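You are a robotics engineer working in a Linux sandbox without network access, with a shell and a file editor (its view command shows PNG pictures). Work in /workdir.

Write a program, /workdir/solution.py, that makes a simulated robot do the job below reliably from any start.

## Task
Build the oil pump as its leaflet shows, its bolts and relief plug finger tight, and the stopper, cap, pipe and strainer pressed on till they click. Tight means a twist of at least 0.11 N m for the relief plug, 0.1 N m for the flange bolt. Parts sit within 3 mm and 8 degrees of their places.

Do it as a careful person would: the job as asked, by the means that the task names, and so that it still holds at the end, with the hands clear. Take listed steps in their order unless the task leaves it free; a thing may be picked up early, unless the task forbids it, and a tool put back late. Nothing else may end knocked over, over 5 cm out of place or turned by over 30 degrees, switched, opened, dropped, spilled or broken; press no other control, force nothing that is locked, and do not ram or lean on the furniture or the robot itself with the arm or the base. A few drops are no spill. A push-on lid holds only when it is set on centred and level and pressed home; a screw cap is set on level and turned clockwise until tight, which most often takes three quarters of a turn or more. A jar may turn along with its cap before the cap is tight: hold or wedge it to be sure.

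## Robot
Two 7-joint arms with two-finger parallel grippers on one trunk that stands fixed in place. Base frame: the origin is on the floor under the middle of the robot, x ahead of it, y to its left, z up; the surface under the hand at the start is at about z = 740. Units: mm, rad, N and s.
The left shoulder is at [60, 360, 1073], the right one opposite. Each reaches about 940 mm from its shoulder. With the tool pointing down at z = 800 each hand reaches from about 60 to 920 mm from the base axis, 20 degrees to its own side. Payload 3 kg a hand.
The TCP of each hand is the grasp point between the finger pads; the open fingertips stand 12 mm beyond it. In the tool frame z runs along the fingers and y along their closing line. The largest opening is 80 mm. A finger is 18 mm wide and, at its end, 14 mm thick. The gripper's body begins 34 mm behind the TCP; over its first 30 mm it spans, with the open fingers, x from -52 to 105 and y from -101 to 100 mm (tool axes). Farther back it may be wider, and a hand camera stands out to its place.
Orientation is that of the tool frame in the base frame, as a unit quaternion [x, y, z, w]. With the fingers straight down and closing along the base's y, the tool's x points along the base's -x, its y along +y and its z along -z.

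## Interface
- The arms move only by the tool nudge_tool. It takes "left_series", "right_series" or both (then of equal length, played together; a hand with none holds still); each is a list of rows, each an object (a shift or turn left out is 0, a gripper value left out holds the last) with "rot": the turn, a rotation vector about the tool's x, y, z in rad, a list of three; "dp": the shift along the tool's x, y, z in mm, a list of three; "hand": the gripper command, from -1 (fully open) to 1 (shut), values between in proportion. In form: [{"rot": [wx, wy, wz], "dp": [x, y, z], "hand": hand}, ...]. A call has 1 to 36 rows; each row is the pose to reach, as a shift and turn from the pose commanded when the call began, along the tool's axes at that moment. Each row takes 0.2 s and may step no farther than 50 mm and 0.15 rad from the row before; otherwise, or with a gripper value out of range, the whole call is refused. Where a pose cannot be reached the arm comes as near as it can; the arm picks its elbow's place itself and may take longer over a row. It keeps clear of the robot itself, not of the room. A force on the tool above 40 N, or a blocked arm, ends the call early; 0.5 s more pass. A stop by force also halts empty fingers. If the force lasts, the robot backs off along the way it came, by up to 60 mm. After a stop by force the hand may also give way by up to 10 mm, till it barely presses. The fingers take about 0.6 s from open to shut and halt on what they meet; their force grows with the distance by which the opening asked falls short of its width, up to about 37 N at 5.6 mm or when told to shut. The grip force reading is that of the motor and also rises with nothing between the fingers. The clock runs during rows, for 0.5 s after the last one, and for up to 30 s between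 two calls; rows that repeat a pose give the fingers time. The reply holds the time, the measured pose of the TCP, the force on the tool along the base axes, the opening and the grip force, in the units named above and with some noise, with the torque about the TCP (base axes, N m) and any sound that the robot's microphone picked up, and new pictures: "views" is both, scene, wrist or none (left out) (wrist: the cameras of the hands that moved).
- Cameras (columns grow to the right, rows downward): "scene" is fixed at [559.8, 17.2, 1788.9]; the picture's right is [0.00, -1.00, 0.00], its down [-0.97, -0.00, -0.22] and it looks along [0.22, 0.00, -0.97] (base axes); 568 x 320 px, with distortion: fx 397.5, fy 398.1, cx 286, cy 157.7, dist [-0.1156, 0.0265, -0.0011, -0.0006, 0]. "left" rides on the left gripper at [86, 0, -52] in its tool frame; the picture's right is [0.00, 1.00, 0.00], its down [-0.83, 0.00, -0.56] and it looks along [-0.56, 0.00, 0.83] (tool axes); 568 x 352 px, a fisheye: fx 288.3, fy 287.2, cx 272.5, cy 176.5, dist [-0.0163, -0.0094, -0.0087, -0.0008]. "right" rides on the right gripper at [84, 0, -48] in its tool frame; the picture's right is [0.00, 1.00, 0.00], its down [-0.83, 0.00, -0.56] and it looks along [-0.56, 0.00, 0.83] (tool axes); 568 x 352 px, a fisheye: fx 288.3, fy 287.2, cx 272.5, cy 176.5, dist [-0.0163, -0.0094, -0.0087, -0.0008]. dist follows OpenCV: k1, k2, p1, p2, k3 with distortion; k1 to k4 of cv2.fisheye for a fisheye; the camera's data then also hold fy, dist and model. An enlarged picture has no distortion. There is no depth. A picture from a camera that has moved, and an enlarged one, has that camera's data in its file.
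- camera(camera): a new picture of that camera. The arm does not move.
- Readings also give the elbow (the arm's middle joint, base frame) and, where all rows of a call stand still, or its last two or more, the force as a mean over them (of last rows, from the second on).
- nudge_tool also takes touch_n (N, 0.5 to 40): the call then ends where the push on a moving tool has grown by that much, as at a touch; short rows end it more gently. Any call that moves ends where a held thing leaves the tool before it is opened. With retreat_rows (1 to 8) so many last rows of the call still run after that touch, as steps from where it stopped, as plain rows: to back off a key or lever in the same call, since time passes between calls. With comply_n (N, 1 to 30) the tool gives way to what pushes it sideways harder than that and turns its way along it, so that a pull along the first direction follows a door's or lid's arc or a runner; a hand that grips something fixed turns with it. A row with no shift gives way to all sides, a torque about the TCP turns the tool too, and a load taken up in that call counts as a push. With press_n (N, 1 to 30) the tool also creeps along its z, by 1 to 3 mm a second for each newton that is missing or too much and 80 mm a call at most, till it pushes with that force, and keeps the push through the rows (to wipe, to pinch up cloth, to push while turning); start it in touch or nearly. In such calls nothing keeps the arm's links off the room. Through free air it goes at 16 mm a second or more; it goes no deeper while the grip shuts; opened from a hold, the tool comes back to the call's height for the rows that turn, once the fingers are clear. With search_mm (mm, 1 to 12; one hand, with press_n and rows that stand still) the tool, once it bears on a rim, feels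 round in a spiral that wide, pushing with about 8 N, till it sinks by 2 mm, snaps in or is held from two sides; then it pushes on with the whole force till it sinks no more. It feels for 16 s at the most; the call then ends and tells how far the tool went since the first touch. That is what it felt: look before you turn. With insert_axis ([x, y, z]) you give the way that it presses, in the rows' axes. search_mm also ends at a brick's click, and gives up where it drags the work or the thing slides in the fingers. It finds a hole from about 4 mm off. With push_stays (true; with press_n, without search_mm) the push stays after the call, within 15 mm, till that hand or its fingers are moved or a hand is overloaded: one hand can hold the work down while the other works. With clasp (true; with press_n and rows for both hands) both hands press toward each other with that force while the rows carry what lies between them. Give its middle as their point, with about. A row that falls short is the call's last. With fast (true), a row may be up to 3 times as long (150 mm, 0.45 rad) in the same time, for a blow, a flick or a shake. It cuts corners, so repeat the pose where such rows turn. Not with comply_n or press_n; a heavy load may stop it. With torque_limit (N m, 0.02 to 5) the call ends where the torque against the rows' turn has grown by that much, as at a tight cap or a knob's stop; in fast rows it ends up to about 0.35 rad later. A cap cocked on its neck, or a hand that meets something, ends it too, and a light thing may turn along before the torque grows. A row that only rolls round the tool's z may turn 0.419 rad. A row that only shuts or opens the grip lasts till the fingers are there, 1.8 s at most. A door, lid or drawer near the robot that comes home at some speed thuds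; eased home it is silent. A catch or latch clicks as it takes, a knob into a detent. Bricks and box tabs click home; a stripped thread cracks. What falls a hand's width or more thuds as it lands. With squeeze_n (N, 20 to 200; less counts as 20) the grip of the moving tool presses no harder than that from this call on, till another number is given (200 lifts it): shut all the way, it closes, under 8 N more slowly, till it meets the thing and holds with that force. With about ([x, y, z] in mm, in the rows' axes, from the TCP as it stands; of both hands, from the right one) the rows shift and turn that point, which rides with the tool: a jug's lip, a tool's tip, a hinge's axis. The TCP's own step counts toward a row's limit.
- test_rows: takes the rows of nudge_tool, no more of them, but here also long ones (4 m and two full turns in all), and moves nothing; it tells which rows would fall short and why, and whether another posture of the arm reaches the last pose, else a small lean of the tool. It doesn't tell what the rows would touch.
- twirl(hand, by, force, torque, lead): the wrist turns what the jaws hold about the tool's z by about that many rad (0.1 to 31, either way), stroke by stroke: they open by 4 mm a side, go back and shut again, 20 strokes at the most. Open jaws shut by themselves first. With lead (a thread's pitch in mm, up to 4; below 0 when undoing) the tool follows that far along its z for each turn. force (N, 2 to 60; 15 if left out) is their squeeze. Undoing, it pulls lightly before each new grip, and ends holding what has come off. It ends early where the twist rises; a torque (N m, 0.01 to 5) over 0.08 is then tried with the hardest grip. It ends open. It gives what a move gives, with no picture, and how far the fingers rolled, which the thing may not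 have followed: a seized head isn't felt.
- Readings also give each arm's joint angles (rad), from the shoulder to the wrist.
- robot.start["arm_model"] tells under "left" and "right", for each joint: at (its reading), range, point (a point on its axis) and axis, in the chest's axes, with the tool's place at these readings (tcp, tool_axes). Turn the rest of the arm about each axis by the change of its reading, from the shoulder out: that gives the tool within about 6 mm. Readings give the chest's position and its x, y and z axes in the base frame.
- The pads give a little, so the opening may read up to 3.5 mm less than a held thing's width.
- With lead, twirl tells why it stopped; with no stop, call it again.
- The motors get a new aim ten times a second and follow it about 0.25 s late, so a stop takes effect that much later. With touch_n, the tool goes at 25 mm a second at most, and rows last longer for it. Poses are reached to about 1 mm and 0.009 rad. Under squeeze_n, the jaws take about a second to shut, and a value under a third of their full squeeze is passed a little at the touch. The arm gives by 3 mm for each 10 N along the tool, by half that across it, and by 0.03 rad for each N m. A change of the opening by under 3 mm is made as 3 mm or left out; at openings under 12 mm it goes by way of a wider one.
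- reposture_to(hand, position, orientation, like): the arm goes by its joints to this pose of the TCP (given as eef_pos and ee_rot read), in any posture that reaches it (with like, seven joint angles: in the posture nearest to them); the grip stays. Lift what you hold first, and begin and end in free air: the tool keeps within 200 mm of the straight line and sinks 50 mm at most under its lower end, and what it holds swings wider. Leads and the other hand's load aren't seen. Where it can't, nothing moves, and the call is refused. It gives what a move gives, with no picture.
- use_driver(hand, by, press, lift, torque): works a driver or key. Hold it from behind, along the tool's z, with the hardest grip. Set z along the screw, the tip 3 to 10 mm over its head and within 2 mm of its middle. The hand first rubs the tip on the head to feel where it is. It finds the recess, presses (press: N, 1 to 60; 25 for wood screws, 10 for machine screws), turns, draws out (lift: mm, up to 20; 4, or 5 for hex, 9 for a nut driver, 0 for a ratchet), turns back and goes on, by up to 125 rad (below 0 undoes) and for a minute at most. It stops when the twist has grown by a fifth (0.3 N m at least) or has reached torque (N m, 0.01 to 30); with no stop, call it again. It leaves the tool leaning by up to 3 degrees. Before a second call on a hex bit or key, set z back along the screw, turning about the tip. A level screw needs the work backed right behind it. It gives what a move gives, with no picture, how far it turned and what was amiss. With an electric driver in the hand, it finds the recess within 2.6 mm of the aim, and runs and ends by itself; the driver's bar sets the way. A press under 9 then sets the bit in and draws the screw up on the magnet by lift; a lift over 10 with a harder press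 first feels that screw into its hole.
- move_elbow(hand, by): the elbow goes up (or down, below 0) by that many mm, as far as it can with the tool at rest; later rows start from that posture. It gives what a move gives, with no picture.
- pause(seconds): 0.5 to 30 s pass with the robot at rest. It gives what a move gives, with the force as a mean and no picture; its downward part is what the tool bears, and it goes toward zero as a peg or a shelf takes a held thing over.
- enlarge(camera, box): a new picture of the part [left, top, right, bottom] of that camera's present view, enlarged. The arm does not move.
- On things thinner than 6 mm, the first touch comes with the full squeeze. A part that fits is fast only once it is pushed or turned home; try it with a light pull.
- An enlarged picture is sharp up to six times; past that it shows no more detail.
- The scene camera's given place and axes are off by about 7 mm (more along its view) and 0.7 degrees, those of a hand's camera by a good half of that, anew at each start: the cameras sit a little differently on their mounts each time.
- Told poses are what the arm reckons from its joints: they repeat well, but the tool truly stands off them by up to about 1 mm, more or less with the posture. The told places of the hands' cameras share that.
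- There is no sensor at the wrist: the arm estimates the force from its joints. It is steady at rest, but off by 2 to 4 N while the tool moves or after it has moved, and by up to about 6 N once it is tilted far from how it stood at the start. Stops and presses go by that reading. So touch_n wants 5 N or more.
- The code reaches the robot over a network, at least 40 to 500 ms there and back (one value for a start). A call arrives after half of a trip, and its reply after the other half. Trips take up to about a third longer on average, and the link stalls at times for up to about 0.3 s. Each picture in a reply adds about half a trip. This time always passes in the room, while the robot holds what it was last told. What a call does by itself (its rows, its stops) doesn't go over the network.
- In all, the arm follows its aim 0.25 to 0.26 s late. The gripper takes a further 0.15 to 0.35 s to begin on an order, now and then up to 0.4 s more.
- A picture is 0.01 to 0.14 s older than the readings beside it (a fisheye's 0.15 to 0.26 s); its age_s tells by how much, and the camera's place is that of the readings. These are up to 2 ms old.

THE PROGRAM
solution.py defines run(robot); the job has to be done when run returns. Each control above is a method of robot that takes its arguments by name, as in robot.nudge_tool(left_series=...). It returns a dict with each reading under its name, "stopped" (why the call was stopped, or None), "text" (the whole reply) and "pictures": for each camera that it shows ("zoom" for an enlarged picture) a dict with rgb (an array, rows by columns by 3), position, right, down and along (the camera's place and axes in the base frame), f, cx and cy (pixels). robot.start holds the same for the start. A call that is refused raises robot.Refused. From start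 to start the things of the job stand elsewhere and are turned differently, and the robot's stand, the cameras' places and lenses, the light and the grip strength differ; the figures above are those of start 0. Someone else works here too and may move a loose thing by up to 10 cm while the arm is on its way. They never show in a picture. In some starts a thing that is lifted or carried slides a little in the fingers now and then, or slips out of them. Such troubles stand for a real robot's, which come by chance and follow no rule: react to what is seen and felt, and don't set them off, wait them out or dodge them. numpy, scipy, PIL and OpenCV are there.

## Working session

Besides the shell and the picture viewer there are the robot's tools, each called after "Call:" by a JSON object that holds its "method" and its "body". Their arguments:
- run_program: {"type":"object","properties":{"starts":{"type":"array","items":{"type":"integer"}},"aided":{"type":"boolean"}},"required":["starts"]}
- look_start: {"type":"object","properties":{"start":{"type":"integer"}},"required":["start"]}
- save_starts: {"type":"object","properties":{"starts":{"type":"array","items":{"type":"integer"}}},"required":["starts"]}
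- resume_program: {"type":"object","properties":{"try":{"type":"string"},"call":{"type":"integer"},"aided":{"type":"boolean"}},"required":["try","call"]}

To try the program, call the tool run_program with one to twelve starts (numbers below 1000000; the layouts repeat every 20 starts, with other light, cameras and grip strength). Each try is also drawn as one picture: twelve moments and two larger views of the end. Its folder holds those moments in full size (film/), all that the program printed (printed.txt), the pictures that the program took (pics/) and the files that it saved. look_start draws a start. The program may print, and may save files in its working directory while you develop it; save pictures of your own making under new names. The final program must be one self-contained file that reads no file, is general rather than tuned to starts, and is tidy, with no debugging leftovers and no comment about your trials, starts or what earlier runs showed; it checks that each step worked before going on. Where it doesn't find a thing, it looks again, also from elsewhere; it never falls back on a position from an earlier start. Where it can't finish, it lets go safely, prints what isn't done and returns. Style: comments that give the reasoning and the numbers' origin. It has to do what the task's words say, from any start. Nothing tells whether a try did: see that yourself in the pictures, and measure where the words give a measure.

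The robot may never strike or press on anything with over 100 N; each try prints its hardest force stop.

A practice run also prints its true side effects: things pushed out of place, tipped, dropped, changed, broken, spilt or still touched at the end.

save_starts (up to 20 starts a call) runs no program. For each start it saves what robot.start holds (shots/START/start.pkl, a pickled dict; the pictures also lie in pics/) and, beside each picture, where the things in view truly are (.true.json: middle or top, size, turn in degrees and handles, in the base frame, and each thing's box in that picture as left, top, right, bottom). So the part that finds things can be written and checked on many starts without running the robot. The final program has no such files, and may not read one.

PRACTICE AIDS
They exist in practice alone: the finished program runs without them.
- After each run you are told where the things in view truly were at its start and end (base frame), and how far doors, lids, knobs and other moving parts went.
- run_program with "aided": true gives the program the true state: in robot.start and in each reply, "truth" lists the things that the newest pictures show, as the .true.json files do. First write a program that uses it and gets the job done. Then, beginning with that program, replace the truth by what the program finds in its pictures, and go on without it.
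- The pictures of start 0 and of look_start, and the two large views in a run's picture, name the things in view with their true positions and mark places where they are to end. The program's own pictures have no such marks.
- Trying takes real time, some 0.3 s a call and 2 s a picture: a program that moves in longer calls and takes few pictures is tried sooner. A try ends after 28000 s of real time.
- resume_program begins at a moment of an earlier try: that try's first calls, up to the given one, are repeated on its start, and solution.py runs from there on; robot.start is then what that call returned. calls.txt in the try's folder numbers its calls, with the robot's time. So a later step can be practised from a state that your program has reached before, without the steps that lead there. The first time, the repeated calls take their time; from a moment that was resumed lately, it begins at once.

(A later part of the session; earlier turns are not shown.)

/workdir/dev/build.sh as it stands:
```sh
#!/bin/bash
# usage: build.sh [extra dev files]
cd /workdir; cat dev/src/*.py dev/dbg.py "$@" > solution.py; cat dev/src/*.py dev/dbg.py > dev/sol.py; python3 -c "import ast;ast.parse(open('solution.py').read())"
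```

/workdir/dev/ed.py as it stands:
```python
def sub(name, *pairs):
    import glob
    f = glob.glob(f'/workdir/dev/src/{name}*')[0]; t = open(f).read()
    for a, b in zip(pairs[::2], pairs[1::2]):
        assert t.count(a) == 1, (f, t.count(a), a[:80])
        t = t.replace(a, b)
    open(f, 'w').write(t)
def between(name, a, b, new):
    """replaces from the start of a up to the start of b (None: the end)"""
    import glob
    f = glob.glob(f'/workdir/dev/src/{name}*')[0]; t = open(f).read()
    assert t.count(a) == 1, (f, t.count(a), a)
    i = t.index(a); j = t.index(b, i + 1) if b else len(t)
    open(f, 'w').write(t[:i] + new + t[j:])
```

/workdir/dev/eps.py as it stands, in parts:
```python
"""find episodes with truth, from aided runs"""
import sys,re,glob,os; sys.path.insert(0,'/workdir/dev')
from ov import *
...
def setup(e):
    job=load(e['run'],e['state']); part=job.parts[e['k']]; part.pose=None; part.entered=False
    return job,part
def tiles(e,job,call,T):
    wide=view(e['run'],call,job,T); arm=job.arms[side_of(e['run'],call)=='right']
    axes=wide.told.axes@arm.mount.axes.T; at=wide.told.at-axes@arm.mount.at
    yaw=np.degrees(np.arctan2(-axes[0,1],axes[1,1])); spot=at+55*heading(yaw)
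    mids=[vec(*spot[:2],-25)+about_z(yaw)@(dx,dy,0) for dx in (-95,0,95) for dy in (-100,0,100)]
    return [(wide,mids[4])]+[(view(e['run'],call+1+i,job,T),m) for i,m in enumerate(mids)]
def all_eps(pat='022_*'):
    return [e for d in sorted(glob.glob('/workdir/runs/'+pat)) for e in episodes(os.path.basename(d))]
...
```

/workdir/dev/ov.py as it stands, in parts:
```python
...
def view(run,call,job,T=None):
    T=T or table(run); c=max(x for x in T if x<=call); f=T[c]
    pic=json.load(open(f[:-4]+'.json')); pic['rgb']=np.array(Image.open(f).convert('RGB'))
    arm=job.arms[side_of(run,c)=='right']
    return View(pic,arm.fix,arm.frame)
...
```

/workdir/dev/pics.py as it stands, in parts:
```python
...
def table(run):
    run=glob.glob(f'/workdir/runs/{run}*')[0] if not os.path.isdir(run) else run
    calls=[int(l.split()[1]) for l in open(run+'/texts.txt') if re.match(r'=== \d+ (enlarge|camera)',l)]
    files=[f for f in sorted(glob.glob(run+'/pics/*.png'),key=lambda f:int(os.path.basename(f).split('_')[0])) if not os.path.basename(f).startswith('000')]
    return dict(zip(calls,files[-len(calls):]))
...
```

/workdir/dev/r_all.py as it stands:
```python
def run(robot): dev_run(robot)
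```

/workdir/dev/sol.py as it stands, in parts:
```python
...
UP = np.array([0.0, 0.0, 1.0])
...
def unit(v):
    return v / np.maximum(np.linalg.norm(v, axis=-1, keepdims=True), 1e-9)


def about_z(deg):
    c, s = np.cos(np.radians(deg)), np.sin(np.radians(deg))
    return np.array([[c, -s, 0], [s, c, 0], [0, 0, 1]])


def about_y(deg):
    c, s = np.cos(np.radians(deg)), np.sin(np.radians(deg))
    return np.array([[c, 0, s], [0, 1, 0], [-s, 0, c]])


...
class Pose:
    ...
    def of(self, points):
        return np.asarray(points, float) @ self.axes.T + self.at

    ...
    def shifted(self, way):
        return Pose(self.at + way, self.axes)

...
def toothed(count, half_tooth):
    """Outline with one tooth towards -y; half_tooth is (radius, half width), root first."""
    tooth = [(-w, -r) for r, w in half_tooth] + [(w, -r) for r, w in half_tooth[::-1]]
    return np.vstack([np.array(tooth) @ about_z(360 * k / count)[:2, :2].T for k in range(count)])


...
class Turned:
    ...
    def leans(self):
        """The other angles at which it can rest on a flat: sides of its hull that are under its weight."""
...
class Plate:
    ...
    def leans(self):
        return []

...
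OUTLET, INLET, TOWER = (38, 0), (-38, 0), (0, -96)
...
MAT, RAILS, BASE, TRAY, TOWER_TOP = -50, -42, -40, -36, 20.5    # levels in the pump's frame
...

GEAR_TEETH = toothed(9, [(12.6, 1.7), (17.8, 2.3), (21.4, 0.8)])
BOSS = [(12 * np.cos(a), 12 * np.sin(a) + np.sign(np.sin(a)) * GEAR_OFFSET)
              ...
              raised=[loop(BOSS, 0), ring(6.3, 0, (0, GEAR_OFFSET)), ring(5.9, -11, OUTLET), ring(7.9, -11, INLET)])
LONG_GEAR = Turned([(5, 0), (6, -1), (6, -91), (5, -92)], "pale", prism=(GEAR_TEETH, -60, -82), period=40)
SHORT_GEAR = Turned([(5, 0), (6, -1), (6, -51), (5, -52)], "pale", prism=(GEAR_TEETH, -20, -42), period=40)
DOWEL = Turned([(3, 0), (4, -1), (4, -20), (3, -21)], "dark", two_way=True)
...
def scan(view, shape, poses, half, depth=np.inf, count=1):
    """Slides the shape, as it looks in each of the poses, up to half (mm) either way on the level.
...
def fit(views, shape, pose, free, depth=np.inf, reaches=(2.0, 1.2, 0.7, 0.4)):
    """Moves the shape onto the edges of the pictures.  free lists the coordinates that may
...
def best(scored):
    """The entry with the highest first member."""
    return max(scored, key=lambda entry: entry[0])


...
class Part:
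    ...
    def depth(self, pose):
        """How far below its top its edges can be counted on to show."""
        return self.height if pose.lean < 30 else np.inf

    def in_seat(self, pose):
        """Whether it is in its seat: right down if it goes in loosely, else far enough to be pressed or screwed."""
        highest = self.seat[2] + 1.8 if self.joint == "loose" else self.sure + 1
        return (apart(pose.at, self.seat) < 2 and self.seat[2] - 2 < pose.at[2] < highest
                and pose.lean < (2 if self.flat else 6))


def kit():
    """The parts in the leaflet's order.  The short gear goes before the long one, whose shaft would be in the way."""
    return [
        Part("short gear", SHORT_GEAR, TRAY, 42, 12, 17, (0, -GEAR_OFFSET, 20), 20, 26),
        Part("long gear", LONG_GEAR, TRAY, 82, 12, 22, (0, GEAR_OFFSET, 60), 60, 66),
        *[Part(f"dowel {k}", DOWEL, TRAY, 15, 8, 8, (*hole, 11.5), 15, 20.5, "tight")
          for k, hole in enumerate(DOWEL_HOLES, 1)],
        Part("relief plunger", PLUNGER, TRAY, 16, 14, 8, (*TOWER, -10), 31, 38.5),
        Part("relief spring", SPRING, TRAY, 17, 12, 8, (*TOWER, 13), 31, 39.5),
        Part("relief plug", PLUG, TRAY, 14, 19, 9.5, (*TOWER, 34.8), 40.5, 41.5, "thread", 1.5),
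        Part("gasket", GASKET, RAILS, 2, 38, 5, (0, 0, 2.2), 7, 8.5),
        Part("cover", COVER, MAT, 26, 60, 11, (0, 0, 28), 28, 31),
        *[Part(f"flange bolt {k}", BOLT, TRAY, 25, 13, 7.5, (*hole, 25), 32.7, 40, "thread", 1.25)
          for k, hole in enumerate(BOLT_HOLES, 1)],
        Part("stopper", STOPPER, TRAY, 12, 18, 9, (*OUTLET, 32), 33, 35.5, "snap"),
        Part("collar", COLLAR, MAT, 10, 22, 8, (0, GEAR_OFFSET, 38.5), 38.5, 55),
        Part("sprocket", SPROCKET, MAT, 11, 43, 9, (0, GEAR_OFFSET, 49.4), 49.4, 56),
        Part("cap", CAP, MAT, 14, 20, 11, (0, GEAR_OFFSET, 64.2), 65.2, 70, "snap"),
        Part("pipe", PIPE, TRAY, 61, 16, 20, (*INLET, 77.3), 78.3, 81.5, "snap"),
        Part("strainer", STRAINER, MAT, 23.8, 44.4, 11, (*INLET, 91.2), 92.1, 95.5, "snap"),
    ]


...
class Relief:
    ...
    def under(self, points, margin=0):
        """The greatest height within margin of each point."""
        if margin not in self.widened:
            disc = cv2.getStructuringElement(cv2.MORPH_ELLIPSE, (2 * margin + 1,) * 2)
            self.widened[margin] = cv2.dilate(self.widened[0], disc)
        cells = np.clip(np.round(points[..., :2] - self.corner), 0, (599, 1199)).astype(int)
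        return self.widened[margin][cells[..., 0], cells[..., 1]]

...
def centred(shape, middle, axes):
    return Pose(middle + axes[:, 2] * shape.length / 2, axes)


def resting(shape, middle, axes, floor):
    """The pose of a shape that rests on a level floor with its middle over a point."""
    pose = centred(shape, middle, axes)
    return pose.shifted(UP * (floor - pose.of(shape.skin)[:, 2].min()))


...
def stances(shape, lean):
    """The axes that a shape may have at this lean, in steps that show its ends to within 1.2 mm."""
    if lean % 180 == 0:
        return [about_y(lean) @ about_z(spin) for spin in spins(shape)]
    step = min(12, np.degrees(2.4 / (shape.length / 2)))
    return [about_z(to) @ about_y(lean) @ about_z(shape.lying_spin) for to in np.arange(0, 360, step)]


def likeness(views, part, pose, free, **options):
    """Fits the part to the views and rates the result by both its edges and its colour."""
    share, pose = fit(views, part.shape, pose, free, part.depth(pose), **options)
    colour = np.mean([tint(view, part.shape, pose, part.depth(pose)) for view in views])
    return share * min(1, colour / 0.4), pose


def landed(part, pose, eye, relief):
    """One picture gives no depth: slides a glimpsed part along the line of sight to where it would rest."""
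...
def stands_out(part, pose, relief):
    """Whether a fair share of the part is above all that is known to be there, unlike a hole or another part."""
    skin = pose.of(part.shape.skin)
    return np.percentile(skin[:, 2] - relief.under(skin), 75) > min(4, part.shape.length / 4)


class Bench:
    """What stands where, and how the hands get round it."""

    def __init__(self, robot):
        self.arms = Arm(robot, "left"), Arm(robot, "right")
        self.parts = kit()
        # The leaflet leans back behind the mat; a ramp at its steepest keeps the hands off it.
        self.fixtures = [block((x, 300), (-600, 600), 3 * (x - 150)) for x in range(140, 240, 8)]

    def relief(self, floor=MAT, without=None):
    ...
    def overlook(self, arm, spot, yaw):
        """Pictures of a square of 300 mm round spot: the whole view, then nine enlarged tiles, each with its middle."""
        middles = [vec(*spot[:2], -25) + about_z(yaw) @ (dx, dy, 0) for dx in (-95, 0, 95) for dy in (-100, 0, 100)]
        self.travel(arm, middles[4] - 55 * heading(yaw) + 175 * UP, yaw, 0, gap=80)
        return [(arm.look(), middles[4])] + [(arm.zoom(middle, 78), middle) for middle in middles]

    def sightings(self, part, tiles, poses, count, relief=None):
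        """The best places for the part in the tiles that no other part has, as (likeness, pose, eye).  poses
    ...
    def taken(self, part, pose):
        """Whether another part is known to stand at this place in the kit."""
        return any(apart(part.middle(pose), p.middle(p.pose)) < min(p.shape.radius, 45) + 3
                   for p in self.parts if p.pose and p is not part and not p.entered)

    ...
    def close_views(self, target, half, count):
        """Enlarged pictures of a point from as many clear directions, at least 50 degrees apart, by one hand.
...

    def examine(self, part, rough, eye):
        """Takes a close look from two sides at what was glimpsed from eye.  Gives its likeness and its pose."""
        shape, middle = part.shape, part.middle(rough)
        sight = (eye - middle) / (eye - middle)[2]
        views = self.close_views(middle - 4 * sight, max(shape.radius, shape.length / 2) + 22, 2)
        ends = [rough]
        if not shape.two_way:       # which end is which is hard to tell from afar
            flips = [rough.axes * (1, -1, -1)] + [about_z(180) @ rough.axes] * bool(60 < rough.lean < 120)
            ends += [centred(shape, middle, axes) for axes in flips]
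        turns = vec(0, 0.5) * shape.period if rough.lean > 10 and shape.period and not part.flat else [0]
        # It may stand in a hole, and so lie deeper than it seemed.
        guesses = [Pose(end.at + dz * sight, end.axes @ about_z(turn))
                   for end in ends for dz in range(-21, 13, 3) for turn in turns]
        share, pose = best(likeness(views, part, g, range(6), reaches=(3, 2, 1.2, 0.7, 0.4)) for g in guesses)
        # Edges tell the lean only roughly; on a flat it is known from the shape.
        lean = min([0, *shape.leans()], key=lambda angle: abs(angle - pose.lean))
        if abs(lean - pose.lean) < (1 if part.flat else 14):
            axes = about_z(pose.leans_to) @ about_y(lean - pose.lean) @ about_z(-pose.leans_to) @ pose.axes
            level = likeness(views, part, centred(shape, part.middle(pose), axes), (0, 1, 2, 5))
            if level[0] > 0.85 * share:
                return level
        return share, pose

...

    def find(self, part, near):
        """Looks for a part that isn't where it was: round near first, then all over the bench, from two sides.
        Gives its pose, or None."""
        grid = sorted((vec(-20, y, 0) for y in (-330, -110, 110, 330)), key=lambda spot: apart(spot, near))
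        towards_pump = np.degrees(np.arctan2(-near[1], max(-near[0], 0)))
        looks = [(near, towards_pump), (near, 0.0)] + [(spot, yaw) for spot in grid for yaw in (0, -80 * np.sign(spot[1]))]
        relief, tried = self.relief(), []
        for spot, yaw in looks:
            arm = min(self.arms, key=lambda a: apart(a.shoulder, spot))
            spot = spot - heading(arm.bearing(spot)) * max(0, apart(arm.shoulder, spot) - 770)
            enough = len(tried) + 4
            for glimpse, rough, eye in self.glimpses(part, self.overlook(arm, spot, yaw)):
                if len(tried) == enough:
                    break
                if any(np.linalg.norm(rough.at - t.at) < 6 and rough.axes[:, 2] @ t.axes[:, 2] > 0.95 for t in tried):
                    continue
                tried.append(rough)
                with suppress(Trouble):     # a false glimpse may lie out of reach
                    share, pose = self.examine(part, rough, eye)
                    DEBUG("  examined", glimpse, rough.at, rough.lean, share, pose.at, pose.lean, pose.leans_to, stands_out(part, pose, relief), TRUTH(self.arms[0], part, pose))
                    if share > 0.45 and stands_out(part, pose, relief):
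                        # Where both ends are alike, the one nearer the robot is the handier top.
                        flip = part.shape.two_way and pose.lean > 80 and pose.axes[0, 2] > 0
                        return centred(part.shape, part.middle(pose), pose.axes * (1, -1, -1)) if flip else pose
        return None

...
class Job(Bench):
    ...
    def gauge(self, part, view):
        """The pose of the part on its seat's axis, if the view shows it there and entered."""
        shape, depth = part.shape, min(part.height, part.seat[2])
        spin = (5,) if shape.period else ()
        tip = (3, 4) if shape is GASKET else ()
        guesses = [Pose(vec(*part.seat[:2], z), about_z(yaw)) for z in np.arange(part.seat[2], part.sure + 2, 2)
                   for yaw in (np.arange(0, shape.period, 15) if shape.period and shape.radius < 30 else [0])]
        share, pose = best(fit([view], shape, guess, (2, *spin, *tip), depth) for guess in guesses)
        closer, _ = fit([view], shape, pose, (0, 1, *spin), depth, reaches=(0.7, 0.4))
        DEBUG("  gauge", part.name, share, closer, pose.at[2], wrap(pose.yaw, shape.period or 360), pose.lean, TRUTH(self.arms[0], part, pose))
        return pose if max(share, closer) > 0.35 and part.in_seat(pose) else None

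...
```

```bash
cd /workdir; cat > /tmp/e2.py <<'EOF'
import sys; sys.path.insert(0,'/workdir/dev')
from ed import *
sub('b', 'toothed(9, [(12.6, 1.7), (17.8, 2.3), (21.4, 0.8)])', 'toothed(9, [(12.8, 1.9), (17.8, 2.45), (21.8, 0.95)])',
 '(6, -91), (5, -92)], "pale", prism=(GEAR_TEETH, -60, -82)', '(6, -90.6), (5, -91.6)], "pale", prism=(GEAR_TEETH, -60.3, -81.6)',
 '(6, -51), (5, -52)], "pale", prism=(GEAR_TEETH, -20, -42)', '(6, -50.6), (5, -51.6)], "pale", prism=(GEAR_TEETH, -20.3, -41.6)')
sub('f', '(*INLET, 91.2), 92.1, 95.5', '(*INLET, 90.7), 91.7, 95')
sub('h', '''        closer, _ = fit([view], shape, pose, (0, 1, *spin), depth, reaches=(0.7, 0.4))''',
'''        closer, _ = fit([view], shape, pose, (0, 1, 2, *spin), depth, reaches=(1.2, 0.7, 0.4))     # it has some play''',
'''        return pose if max(share, closer) > 0.35 and part.in_seat(pose) else None''',
'''        return pose if (share > 0.35 or closer > 0.5) and part.in_seat(pose) else None''')
sub('g', '''class Bench:
''', '''def crossing(eyes, points):
    """Where the lines of sight from the eyes through the points come closest."""
    across = [np.eye(3) - np.outer(d, d) for d in unit(np.subtract(points, eyes))]
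    return np.linalg.solve(sum(across), sum(a @ eye for a, eye in zip(across, eyes)))


def recognise(views, part, rough, eye, relief):
    """The likeness and pose of a part that was glimpsed from eye, by two close views.  A glimpse
    often has the place right and the attitude wrong, so every way to lie is tried again."""
    shape, middle = part.shape, part.middle(rough)
    # It may stand in a hole, and so lie deeper than it seemed.
    guesses = [rough.shifted(dz * (eye - middle) / (eye - middle)[2]) for dz in range(-21, 13, 3)]
    for lean in [] if part.flat else [0, *shape.leans(), 30, 60]:
        poses = [centred(shape, middle, axes) for axes in stances(shape, lean)]
        way = landed(part, poses[0], eye, relief).at - poses[0].at
        for _, pose in scan(views[0], shape, [p.shifted(way) for p in poses], 22, part.depth(poses[0]), 3):
            _, other = scan(views[1], shape, [pose], 22, part.depth(pose))[0]
            point = crossing([view.camera.at for view in views], [part.middle(pose), part.middle(other)])
            guesses += [pose, centred(shape, point, pose.axes)]
    share, pose = best(likeness(views, part, g, range(6), reaches=(3, 2, 1.2, 0.7, 0.4)) for g in guesses)
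    # Edges tell the lean only roughly; on a flat it is known from the shape.
    lean = min([0, *shape.leans()], key=lambda angle: abs(angle - pose.lean))
    if abs(lean - pose.lean) < (1 if part.flat else 18):
        axes = about_z(pose.leans_to) @ about_y(lean - pose.lean) @ about_z(-pose.leans_to) @ pose.axes
        level = best(likeness(views, part, centred(shape, part.middle(pose) + dz * UP, axes), (0, 1, 2, 5))
                     for dz in (-2, 0, 2))
        if level[0] > 0.85 * share:
            return level
    return share, pose


class Bench:
''')
between('g', '    def examine(self, part, rough, eye):', '    def find(self, part, near):', '''    def examine(self, part, rough, eye):
        """Takes a close look from two sides at what was glimpsed from eye.  Gives its likeness and its pose."""
        shape, middle = part.shape, part.middle(rough)
        views = self.close_views(middle - 4 * unit(eye - middle), max(shape.radius, shape.length / 2) + 22, 2)
        return recognise(views, part, rough, eye, self.relief())

    def glimpses(self, part, tiles, tried):
        """Untried places in the tiles where the part may be, upright, lying or leaning, the likeliest first."""
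        shape, relief, seen = part.shape, self.relief(), []
        for lean in [0] if part.flat else [0, *shape.leans(), 30, 60]:
            def poses(middle):
                # A plate may even hang on the long shaft; the rest can't lie higher than on the cover's boss.
                top = 60 if part.flat else min(28, relief.under(middle, 45))
                return [resting(shape, middle, axes, floor) for axes in stances(shape, lean)
                        for floor in np.arange(MAT + 6, top + 8, 14 if shape.radius > 15 else 28)]
            seen += [(share, pose, eye) for share, pose, eye in self.sightings(part, tiles, poses, 8, relief)
                     if share > 0.2 and not self.taken(part, pose) and not near_any(part.middle(pose), tried)]
            if seen and best(seen)[0] > 0.6:
                break
        return sorted(seen, key=lambda s: -s[0])

''')
sub('g', '''def crossing(eyes, points):''', '''def near_any(point, others):
    return any(np.linalg.norm(point - other) < 9 for other in others)


def crossing(eyes, points):''',
'''self.glimpses(part, self.overlook(arm, spot, yaw)):''', '''self.glimpses(part, self.overlook(arm, spot, yaw), tried):''',
'''                if any(np.linalg.norm(rough.at - t.at) < 6 and rough.axes[:, 2] @ t.axes[:, 2] > 0.95 for t in tried):
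                    continue
                tried.append(rough)
''', '''                if near_any(part.middle(rough), tried):
                    continue
                tried.append(part.middle(rough))
''')
EOF
python3 /tmp/e2.py; dev/build.sh dev/r_all.py
cat > dev/t22.py <<'EOF'
# glimpses on the first look of each episode
from eps import *
E=all_eps(sys.argv[1]) if '_' in sys.argv[1] else all_eps()
for i in [int(a) for a in sys.argv[1:] if '_' not in a]:
    e=E[i]; job,part=setup(e); T=table(e['run'])
    for call in e['looks'][:2]:
        t=time.time(); g=job.glimpses(part,tiles(e,job,call,T),[])
        print(i,part.name,e['tilt'],call,f'{time.time()-t:.0f}s',[(round(float(s),2),round(float(np.linalg.norm(part.middle(p)-e['truth']))),round(p.lean)) for s,p,_ in g[:6]],flush=True)
EOF
export OMP_NUM_THREADS=1; (timeout 570 python3 dev/t22.py 8 9 19 20 26 34 > /tmp/a.txt 2>&1 &) ; timeout 570 python3 dev/t22.py 43 44 13 14 > /tmp/b.txt 2>&1; cat /tmp/a.txt /tmp/b.txt
```

```text
8 relief plug 100.0 481 8s [(0.33, 4, 175), (0.31, 4, 64), (0.29, 4, 30), (0.29, 3, 63), (0.26, 4, 117), (0.24, 4, 0)]
8 relief plug 100.0 517 9s [(0.36, 3, 46), (0.33, 4, 48), (0.28, 88, 176), (0.26, 3, 114), (0.26, 6, 0), (0.25, 133, 172)]
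9 relief plug 100.0 601 3s [(0.68, 2, 99), (0.24, 2, 172), (0.21, 100, 0)]
9 relief plug 100.0 637 3s [(0.8, 2, 98), (0.3, 3, 169), (0.29, 97, 175), (0.28, 4, 0), (0.26, 139, 173)]
19 relief plug 99.0 285 10s [(0.27, 5, 177), (0.27, 72, 29), (0.23, 3, 54), (0.23, 76, 0), (0.23, 4, 29), (0.21, 2, 51)]
19 relief plug 99.0 315 9s [(0.57, 2, 98), (0.28, 4, 56), (0.28, 3, 58), (0.27, 3, 56), (0.26, 3, 52), (0.26, 71, 172)]
20 relief plug 100.0 350 8s [(0.44, 2, 99), (0.3, 3, 41), (0.27, 4, 51), (0.23, 4, 0), (0.22, 1, 177), (0.22, 4, 26)]
20 relief plug 100.0 386 3s [(0.66, 2, 99), (0.32, 2, 168), (0.31, 5, 175), (0.27, 157, 175), (0.25, 120, 179), (0.25, 4, 0)]
26 relief plug 100.0 676 8s [(0.33, 2, 50), (0.32, 3, 54), (0.23, 92, 29), (0.23, 2, 169), (0.22, 4, 27), (0.22, 98, 36)]
26 relief plug 100.0 712 3s [(0.71, 2, 98), (0.39, 4, 0), (0.3, 128, 169), (0.27, 2, 174), (0.24, 98, 170), (0.23, 99, 176)]
34 pipe 93.0 719 11s [(0.61, 3, 92), (0.21, 81, 0)]
34 pipe 93.0 749 32s [(0.22, 81, 60), (0.22, 69, 15), (0.21, 82, 0)]
43 pipe 93.0 626 10s [(0.67, 5, 91), (0.34, 6, 90), (0.26, 185, 91), (0.24, 107, 0), (0.22, 113, 0), (0.21, 175, 0)]
44 pipe 93.0 662 22s [(0.35, 3, 92), (0.32, 71, 92), (0.27, 102, 0), (0.27, 107, 30), (0.26, 164, 91), (0.24, 135, 61)]
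44 pipe 93.0 698 10s [(0.66, 1, 93), (0.27, 120, 0), (0.25, 110, 96), (0.25, 70, 0), (0.23, 86, 0), (0.23, 167, 92)]
13 long gear 104.0 233 66s [(0.54, 5, 105), (0.51, 145, 101), (0.5, 161, 101), (0.48, 23, 63), (0.46, 44, 63), (0.46, 118, 101)]
13 long gear 104.0 269 78s [(0.55, 98, 40), (0.51, 5, 106), (0.49, 65, 62), (0.47, 39, 62), (0.46, 134, 102), (0.45, 121, 102)]
14 long gear 104.0 344 66s [(0.59, 5, 105), (0.47, 120, 102), (0.42, 92, 69), (0.33, 104, 38), (0.28, 59, 61), (0.26, 159, 58)]
```

```bash
cd /workdir; cat > dev/t23.py <<'EOF'
# recognise on the close views
from eps import *
E=all_eps(sys.argv[1]) if '_' in sys.argv[1] else all_eps()
for i in [int(a) for a in sys.argv[1:] if '_' not in a]:
    e=E[i]; job,part=setup(e); T=table(e['run']); relief=job.relief(); out=[]; far=0
    for zs,at,lean,old in e['close']:
        vs=[view(e['run'],c,job,T) for c in zs]
        mid=crossing([v.camera.at for v in vs],[v.camera.of(((v.rgb.shape[1]/2-v.picture['cx'])/v.picture['f'],(v.rgb.shape[0]/2-v.picture['cy'])/v.picture['f'],1)) for v in vs])
        d=np.linalg.norm(mid-e['truth'])
        if d>25:
            far+=1
            if far>3: continue
        elif sum(o[0]<=25 for o in out)>=4: continue
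        eye=view(e['run'],max(c for c in e['looks'] if c<zs[0]),job,T).camera.at; mid=mid+4*unit(eye-mid)
        to=np.degrees(np.arctan2(*(at-mid)[1::-1]))
        t=time.time(); s,p=recognise(vs,part,centred(part.shape,mid,about_z(to)@about_y(lean)),eye,relief)
        out.append((round(d),old,round(float(s),2),round(float(np.linalg.norm(part.middle(p)-e['truth'])),1),round(p.lean),bool(stands_out(part,p,relief)),f'{time.time()-t:.0f}s'))
    print(i,part.name,e['tilt'],*out,flush=True)
EOF
export OMP_NUM_THREADS=1; (timeout 570 python3 dev/t23.py 8 9 19 20 26 28 1 2 4 5 6 7 21 29 30 31 32 33 > /tmp/a.txt 2>&1 &) ; timeout 570 python3 dev/t23.py 43 44 34 13 10 12 3 35 36 37 38 > /tmp/b.txt 2>&1; sleep 20; cat /tmp/a.txt /tmp/b.txt
```

```text
8 relief plug 100.0 (6, 0.4, 0.73, 0.7, 100, True, '3s') (4, 0.45, 0.67, 0.5, 100, True, '3s') (5, 0.36, 0.71, 0.5, 100, True, '3s') (138, 0.32, 0.31, 138.3, 19, True, '3s') (90, 0.24, 0.29, 92.8, 168, True, '3s') (136, 0.27, 0.31, 137.8, 19, True, '3s') (8, 0.27, 0.74, 0.8, 100, True, '3s')
9 relief plug 100.0 (5, 0.31, 0.73, 1.0, 100, True, '3s') (144, 0.29, 0.3, 147.0, 19, True, '3s') (3, 0.3, 0.69, 1.0, 100, True, '3s') (102, 0.27, 0.27, 104.9, 180, True, '3s') (5, 0.34, 0.68, 1.0, 100, True, '3s') (100, 0.25, 0.28, 104.8, 180, True, '3s') (6, 0.33, 0.7, 0.9, 100, True, '3s')
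19 relief plug 99.0 (6, 0.38, 0.68, 0.6, 100, True, '3s') (76, 0.25, 0.3, 76.7, 180, True, '3s') (7, 0.35, 0.66, 0.5, 100, True, '3s') (5, 0.66, 0.33, 4.0, 53, True, '3s')
20 relief plug 100.0 (6, 0.41, 0.75, 0.6, 100, True, '3s') (5, 0.34, 0.76, 0.7, 100, True, '3s') (5, 0.32, 0.75, 0.7, 100, True, '3s') (161, 0.26, 0.29, 166.3, 180, True, '3s') (161, 0.29, 0.29, 164.4, 19, True, '3s') (5, 0.3, 0.75, 0.6, 100, True, '3s') (122, 0.3, 0.3, 128.3, 180, True, '3s')
26 relief plug 100.0 (4, 0.35, 0.7, 0.3, 100, True, '3s') (98, 0.25, 0.29, 105.4, 180, True, '3s') (131, 0.33, 0.33, 131.3, 20, True, '3s') (7, 0.37, 0.72, 0.5, 100, True, '3s') (5, 0.34, 0.7, 0.4, 100, True, '3s') (5, 0.37, 0.65, 0.3, 100, True, '3s') (101, 0.28, 0.29, 105.4, 180, True, '3s')
28 relief spring 90.0 (2, 0.55, 0.57, 1.0, 97, True, '2s')
1 collar 0.0 (7, 0.61, 0.6, 5.4, 0, True, '2s')
2 dowel 1 0.0 (53, 0.35, 0.96, 54.5, 0, False, '2s') (3, 0.96, 0.96, 1.0, 0, True, '2s')
4 dowel 1 0.0 (4, 0.95, 0.96, 1.3, 0, True, '2s')
5 relief plunger 90.0 (4, 0.95, 0.96, 0.7, 90, True, '2s')
43 pipe 93.0 (12, 0.55, 0.78, 2.9, 92, True, '3s')
44 pipe 93.0 (68, 0.15, 0.21, 85.1, 92, True, '3s') (112, 0.19, 0.18, 109.0, 40, True, '3s') (69, 0.19, 0.24, 72.5, 92, True, '3s')
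34 pipe 93.0 (56, 0.24, 0.23, 31.9, 87, True, '3s') (62, 0.16, 0.18, 63.5, 92, False, '3s') (64, 0.09, 0.17, 82.9, 32, True, '3s') (21, 0.15, 0.76, 1.7, 92, True, '3s')
13 long gear 104.0 (86, 0.3, 0.29, 61.9, 60, True, '6s') (20, 0.35, 0.74, 1.4, 104, True, '6s') (60, 0.26, 0.27, 60.3, 64, True, '6s') (44, 0.31, 0.29, 44.7, 63, True, '6s') (4, 0.49, 0.74, 1.5, 104, True, '6s')
10 long gear 95.0 (6, 0.47, 0.55, 0.9, 95, True, '6s')
12 long gear 114.0 (3, 0.49, 0.7, 1.0, 114, True, '7s')
3 short gear 0.0 (4, 0.77, 0.87, 2.0, 0, True, '4s')
35 flange bolt 1 79.0 (3, 0.77, 0.65, 0.6, 80, True, '3s')
36 flange bolt 1 79.0 (6, 0.84, 0.84, 1.5, 80, True, '4s')
37 collar 0.0 (7, 0.92, 0.92, 1.5, 0, True, '2s')
38 cap 0.0 (5, 0.98, 0.98, 1.9, 0, True, '2s')
```

```bash
cd /workdir && ls && wc -l dev/src/*.py
```

```text
dev
m0.png
m1.png
pics
runs
shots
solution.py
start0
  100 dev/src/a_head.py
  174 dev/src/b_shapes.py
  192 dev/src/c_vision.py
  177 dev/src/d_arm.py
   61 dev/src/e_calib.py
  135 dev/src/f_kit.py
  277 dev/src/g_bench.py
  499 dev/src/h_job.py
 1615 total
```

```bash
cd /workdir && cat dev/src/a_head.py dev/src/b_shapes.py
```

```text
"""Builds the gear oil pump in the leaflet's order.

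All lengths are in mm, angles in degrees, forces in N.  The kit's dimensions
were measured on enlarged pictures; where things stand is always taken from
the hand cameras, which are first calibrated on the pump body.
"""
import re
from contextlib import suppress
from dataclasses import dataclass, field, replace
from functools import lru_cache
from itertools import product

import cv2
import numpy as np
from scipy.ndimage import maximum_filter1d
from scipy.optimize import least_squares
from scipy.spatial import ConvexHull
from scipy.spatial.transform import Rotation

UP = np.array([0.0, 0.0, 1.0])


class Trouble(Exception):
    """A step went wrong; the message says how.  If a part has gone astray, near is where it last was."""

    def __init__(self, message, near=None):
        super().__init__(message)
        self.near = near


def vec(*values):
    return np.array(values, float)


def unit(v):
    return v / np.maximum(np.linalg.norm(v, axis=-1, keepdims=True), 1e-9)


def about_z(deg):
    c, s = np.cos(np.radians(deg)), np.sin(np.radians(deg))
    return np.array([[c, -s, 0], [s, c, 0], [0, 0, 1]])


def about_y(deg):
    c, s = np.cos(np.radians(deg)), np.sin(np.radians(deg))
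    return np.array([[c, 0, s], [0, 1, 0], [-s, 0, c]])


def heading(deg):
    return about_z(deg)[:, 0]


def apart(a, b):
    """The level distance between two points."""
    return np.hypot(a[0] - b[0], a[1] - b[1])


def wrap(deg, period=360.0):
    return (deg + period / 2) % period - period / 2


@dataclass
class Pose:
    """Where a thing is: the middle of its top, and its axes."""
    at: np.ndarray
    axes: np.ndarray = field(default_factory=lambda: np.eye(3))

    def of(self, points):
        return np.asarray(points, float) @ self.axes.T + self.at

    def local(self, points):
        return (np.asarray(points, float) - self.at) @ self.axes

    def carry(self, inner):
        """A pose given in this one's frame, in the outer frame."""
        return Pose(self.of(inner.at), self.axes @ inner.axes)

    def seen_from(self, frame):
        return Pose(frame.local(self.at), frame.axes.T @ self.axes)

    def shifted(self, way):
        return Pose(self.at + way, self.axes)

    def moved(self, step):
        """Shifted by step[:3] and turned by step[3:] (rad) in base axes."""
        return Pose(self.at + step[:3], Rotation.from_rotvec(step[3:]).as_matrix() @ self.axes)

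    @property
    def yaw(self):
        return np.degrees(np.arctan2(self.axes[1, 0], self.axes[0, 0]))

    @property
    def lean(self):
        return np.degrees(np.arccos(np.clip(self.axes[2, 2], -1, 1)))

    @property
    def leans_to(self):
        return np.degrees(np.arctan2(self.axes[1, 2], self.axes[0, 2]))


# ------------------------------------------------------------------ shapes
# A shape is a set of edge points with their directions, in a frame whose
# origin is the middle of the thing's top.

def ring(radius, z, centre=(0, 0)):
    a = np.linspace(0, 2 * np.pi, int(np.clip(5 * radius, 24, 60)), endpoint=False)
    c, s = np.cos(a), np.sin(a)
    return np.column_stack([centre[0] + radius * c, centre[1] + radius * s, z + 0 * a, -s, c, 0 * a])


def line(a, b, spacing=1.5):
    a, b = np.asarray(a, float), np.asarray(b, float)
    n = max(1, int(np.linalg.norm(b - a) / spacing))
    share = (np.arange(n)[:, None] + 0.5) / n
    return np.hstack([a + share * (b - a), np.tile(unit(b - a), (n, 1))])


def loop(corners, z, spacing=1.5):
    pts = [(x, y, z) for x, y in corners]
    return np.vstack([line(a, b, spacing) for a, b in zip(pts, pts[1:] + pts[:1])])


def toothed(count, half_tooth):
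    """Outline with one tooth towards -y; half_tooth is (radius, half width), root first."""
    tooth = [(-w, -r) for r, w in half_tooth] + [(w, -r) for r, w in half_tooth[::-1]]
    return np.vstack([np.array(tooth) @ about_z(360 * k / count)[:2, :2].T for k in range(count)])


def hexagon(across_flats):
    """Flats towards +y and -y."""
    a = np.radians(np.arange(0, 360, 60))
    return across_flats / np.sqrt(3) * np.column_stack([np.cos(a), np.sin(a)])


class Turned:
    """A round part: (radius, z) corners from the top down.  It may have a bore (rim radius, radius), a socket
    underneath (radius), a prism (outline, top z, bottom z) and a crown's outline; two_way if its ends are alike."""

    def __init__(self, profile, colour, bore=None, socket=None, prism=None, period=None, crown=None, two_way=False):
        self.profile, self.two_way = np.array(profile, float), two_way
        self.colour, self.bore, self.prism, self.period = colour, bore, prism, period
        self.length = -self.profile[-1, 1]
        corners, self.lying_spin = list(profile), 0
        edges = [ring(r, z) for r, z in profile if not (prism and prism[2] <= z <= prism[1] + 1)]
        if crown is not None:
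            edges.append(loop(crown, 0))
        if socket:
            edges.append(ring(socket, -self.length))
        if bore:
            edges += [ring(bore[0], 0), ring(bore[1], bore[1] - bore[0])]
        if prism:
            outline, top, bottom = prism
            reach = np.linalg.norm(outline, axis=1)
            # On its side it lies on a flat or on two teeth.
            side, self.lying_spin = min(((outline @ heading(-spin)[:2]).max(), spin) for spin in range(period))
            corners += [(side, top), (side, bottom)]
            edges += [loop(outline, top), loop(outline, bottom, 3)]
            edges += [line((*p, top), (*p, bottom), 4) for p in outline[reach > reach.max() - 0.1]]
            rim = loop(outline, 0, 0.2)
            self.rim = np.arctan2(rim[:, 1], rim[:, 0]), np.hypot(rim[:, 0], rim[:, 1])
        self.corners = np.array(corners, float)
        self.fixed = np.vstack(edges)
        self.radius = np.hypot(*self.fixed[:, :2].T).max()
        depths = np.arange(0.5, self.length, 3)
        radii = np.interp(depths, -self.profile[:, 1], self.profile[:, 0])
        flank = [ring(r, -d)[::2, :3] for r, d in zip(radii, depths)]
        self.skin = np.vstack([self.fixed[:, :3], *flank, (0, 0, -self.length)])
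        girth = np.maximum(radii, reach.mean() * (top > -depths) * (-depths > bottom)) if prism else radii
        self.balance = np.average(-depths, weights=girth ** 2)
        # Points within the material, where the pictures should show its colour.
        self.core = np.vstack([ring((r + (bore[1] if bore else 0)) / 2, -d)[::3, :3] for r, d in zip(radii, depths)])

    def leans(self):
        """The other angles at which it can rest on a flat: sides of its hull that are under its weight."""
        points = np.vstack([self.corners, self.corners * (-1, 1)])
        hull, found = ConvexHull(points), [] if self.two_way or self.length > 40 else [180]
        for ends, (nx, nz, _) in zip(hull.simplices, hull.equations):
            along = (points[ends] - (0, self.balance)) @ (-nz, nx)
            if nx > 0.1 and np.ptp(along) > 6 and along.min() < 4 and along.max() > -4:
                found.append(np.degrees(np.arctan2(nx, -nz)))
        return found

    def holds(self, p):
        """Whether points lie more than 0.15 mm inside the material."""
        r, z = np.hypot(p[..., 0], p[..., 1]) + 0.15, p[..., 2]
        inside = (r < np.interp(-z, -self.profile[:, 1], self.profile[:, 0])) & (z < -0.15) & (z > 0.15 - self.length)
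        if self.prism:
            rim = np.interp(np.arctan2(p[..., 1], p[..., 0]), *self.rim, period=2 * np.pi)
            inside |= (r < rim) & (z < self.prism[1] - 0.15) & (z > self.prism[2] + 0.15)
        if self.bore:
            inside &= r - 0.3 > np.maximum(self.bore[1], self.bore[0] + z)
        return inside

    def edges(self, eye):
        """The corners and the flanks' outlines that can be seen from eye."""
        found = [self.fixed]
        for (r, z0), (r1, z1) in zip(self.profile, self.profile[1:]):
            if r == r1 and z0 - z1 > 2 and np.hypot(*eye[:2]) > r:
                side = np.arccos(r / np.hypot(*eye[:2]))
                for a in np.arctan2(eye[1], eye[0]) + vec(-side, side):
                    x, y = r * np.cos(a), r * np.sin(a)
                    found.append(line((x, y, z0), (x, y, z1), max(0.8, (z0 - z1) / 20)))
        e = np.vstack(found)
        sight = e[:, None, :3] + unit(eye - e[:, :3])[:, None] * np.geomspace(0.5, 70, 22)[:, None]
        return e[~self.holds(sight).any(1)]


class Plate:
    """The body's top, the gasket or the cover: one outline, different holes."""
    radius, two_way = 66, True
    _quarter = [(33, 59.5), (38, 57), (41.4, 51.5), (51.4, 4)]
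    _half = _quarter + [(x, -y) for x, y in _quarter[::-1]]
    outline = _half + [(-x, y) for x, y in _half[::-1]]

    def __init__(self, colour, length, holes, period=180, face_z=0.0, hole_drop=0.0, lobes=0.0, raised=()):
        self.colour, self.length, self.period = colour, length, period
        edges = [loop(self.outline, face_z, 3), *raised] + [ring(r, face_z - hole_drop, c) for c, r in holes]
        for y in (-GEAR_OFFSET, GEAR_OFFSET) if lobes else ():
            lobe = ring(lobes, face_z, (0, y))
            edges.append(lobe[lobe[:, 1] * y > 0])
        self.fixed = np.vstack(edges)
        self.core = np.array([(x, y, face_z) for x in (-35, -28, 28, 35) for y in (-36, -28, -20, 20, 28, 36)], float)
        underside = [loop(share * np.array(self.outline), -length, 8)[:, :3] for share in (1, 0.75, 0.5, 0.25)]
        self.skin = np.vstack([self.fixed[:, :3], *underside])

    def leans(self):
        return []

    def edges(self, eye):
        return self.fixed


# The pump's frame: origin in the middle of the body's top, y from the relief
# tower towards the long gear, x towards the outlet.
GEAR_OFFSET = 18
BOLT_HOLES = [(-30, 48), (30, -48), (30, 48), (-30, -48)]     # crosswise, as a flange is tightened
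DOWEL_HOLES = [(0, -51), (0, 51)]
OUTLET, INLET, TOWER = (38, 0), (-38, 0), (0, -96)
TABLE_Z = 740                                                 # given with the job
MAT, RAILS, BASE, TRAY, TOWER_TOP = -50, -42, -40, -36, 20.5    # levels in the pump's frame


def plate_holes(bolt, dowel, port=None):
    return ([(c, bolt) for c in BOLT_HOLES] + [(c, dowel) for c in DOWEL_HOLES]
            + [(c, port) for c in (OUTLET, INLET) if port])


GEAR_TEETH = toothed(9, [(12.8, 1.9), (17.8, 2.45), (21.8, 0.95)])
BOSS = [(12 * np.cos(a), 12 * np.sin(a) + np.sign(np.sin(a)) * GEAR_OFFSET)
        for a in np.radians(np.r_[0.1:180:22.47, 180.1:360:22.47])]
BODY = Plate("pale", 40, plate_holes(4.2, 4.1, 7.95), hole_drop=0.5, lobes=22.7)
TOWER_SHAPE = Turned([(13.4, 0), (14, -0.6), (14, -14)], "pale", bore=(8.4, 7.2))
GASKET = Plate("cyan", 2, plate_holes(4.7, 4.3, 7.9), lobes=22)
COVER = Plate("pale", 26, plate_holes(4.5, 4.2), period=360, face_z=-14,
              raised=[loop(BOSS, 0), ring(6.3, 0, (0, GEAR_OFFSET)), ring(5.9, -11, OUTLET), ring(7.9, -11, INLET)])
LONG_GEAR = Turned([(5, 0), (6, -1), (6, -90.6), (5, -91.6)], "pale", prism=(GEAR_TEETH, -60.3, -81.6), period=40)
SHORT_GEAR = Turned([(5, 0), (6, -1), (6, -50.6), (5, -51.6)], "pale", prism=(GEAR_TEETH, -20.3, -41.6), period=40)
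DOWEL = Turned([(3, 0), (4, -1), (4, -20), (3, -21)], "dark", two_way=True)
PLUNGER = Turned([(5.9, 0), (7, -1.1), (7, -21), (6, -22)], "yellow", two_way=True)
SPRING = Turned([(5.6, 0), (6.1, -0.7), (6.1, -22.3), (5.6, -23)], "green", bore=(4.4, 4.2), two_way=True)
PLUG = Turned([(8.8, 0), (8.8, -11), (11.5, -12), (11.5, -14), (7, -14.1), (7, -20)], "yellow",
              prism=(hexagon(19), -0.6, -11), period=60, crown=hexagon(17.8))
BOLT = Turned([(5.9, 0), (5.9, -8.8), (8.5, -9.4), (8.5, -11), (4, -11.1), (4, -36)], "yellow",
              prism=(hexagon(13), -0.6, -8.8), period=60, crown=hexagon(11.8))
STOPPER = Turned([(7.9, 0), (9, -1.1), (9, -12), (5.8, -12.1), (5.8, -19)], "red")
COLLAR = Turned([(10.4, 0), (11, -0.6), (11, -10)], "yellow", bore=(7.2, 6.2), socket=6.2, two_way=True)
SPROCKET = Turned([(18, 0), (18, -11)], "dark", bore=(7.1, 6.2), socket=6.2,
                  prism=(toothed(18, [(18.2, 1.8), (21.7, 0.7)]), 0, -11), period=20, two_way=True)
CAP = Turned([(9, 0), (10, -1), (10, -14)], "yellow", socket=6.2)
PIPE = Turned([(7, 0), (8, -1.1), (8, -55), (10.1, -55.1), (10.1, -58), (8, -58.1), (8, -71), (7, -72)],
              "pale", bore=(5.5, 5.4), socket=5.5)
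STRAINER = Turned([(21.1, 0), (22.2, -0.9), (22.2, -10.3), (21.7, -11), (11, -11.1), (11, -23.8)], "pale", socket=8.2)
```

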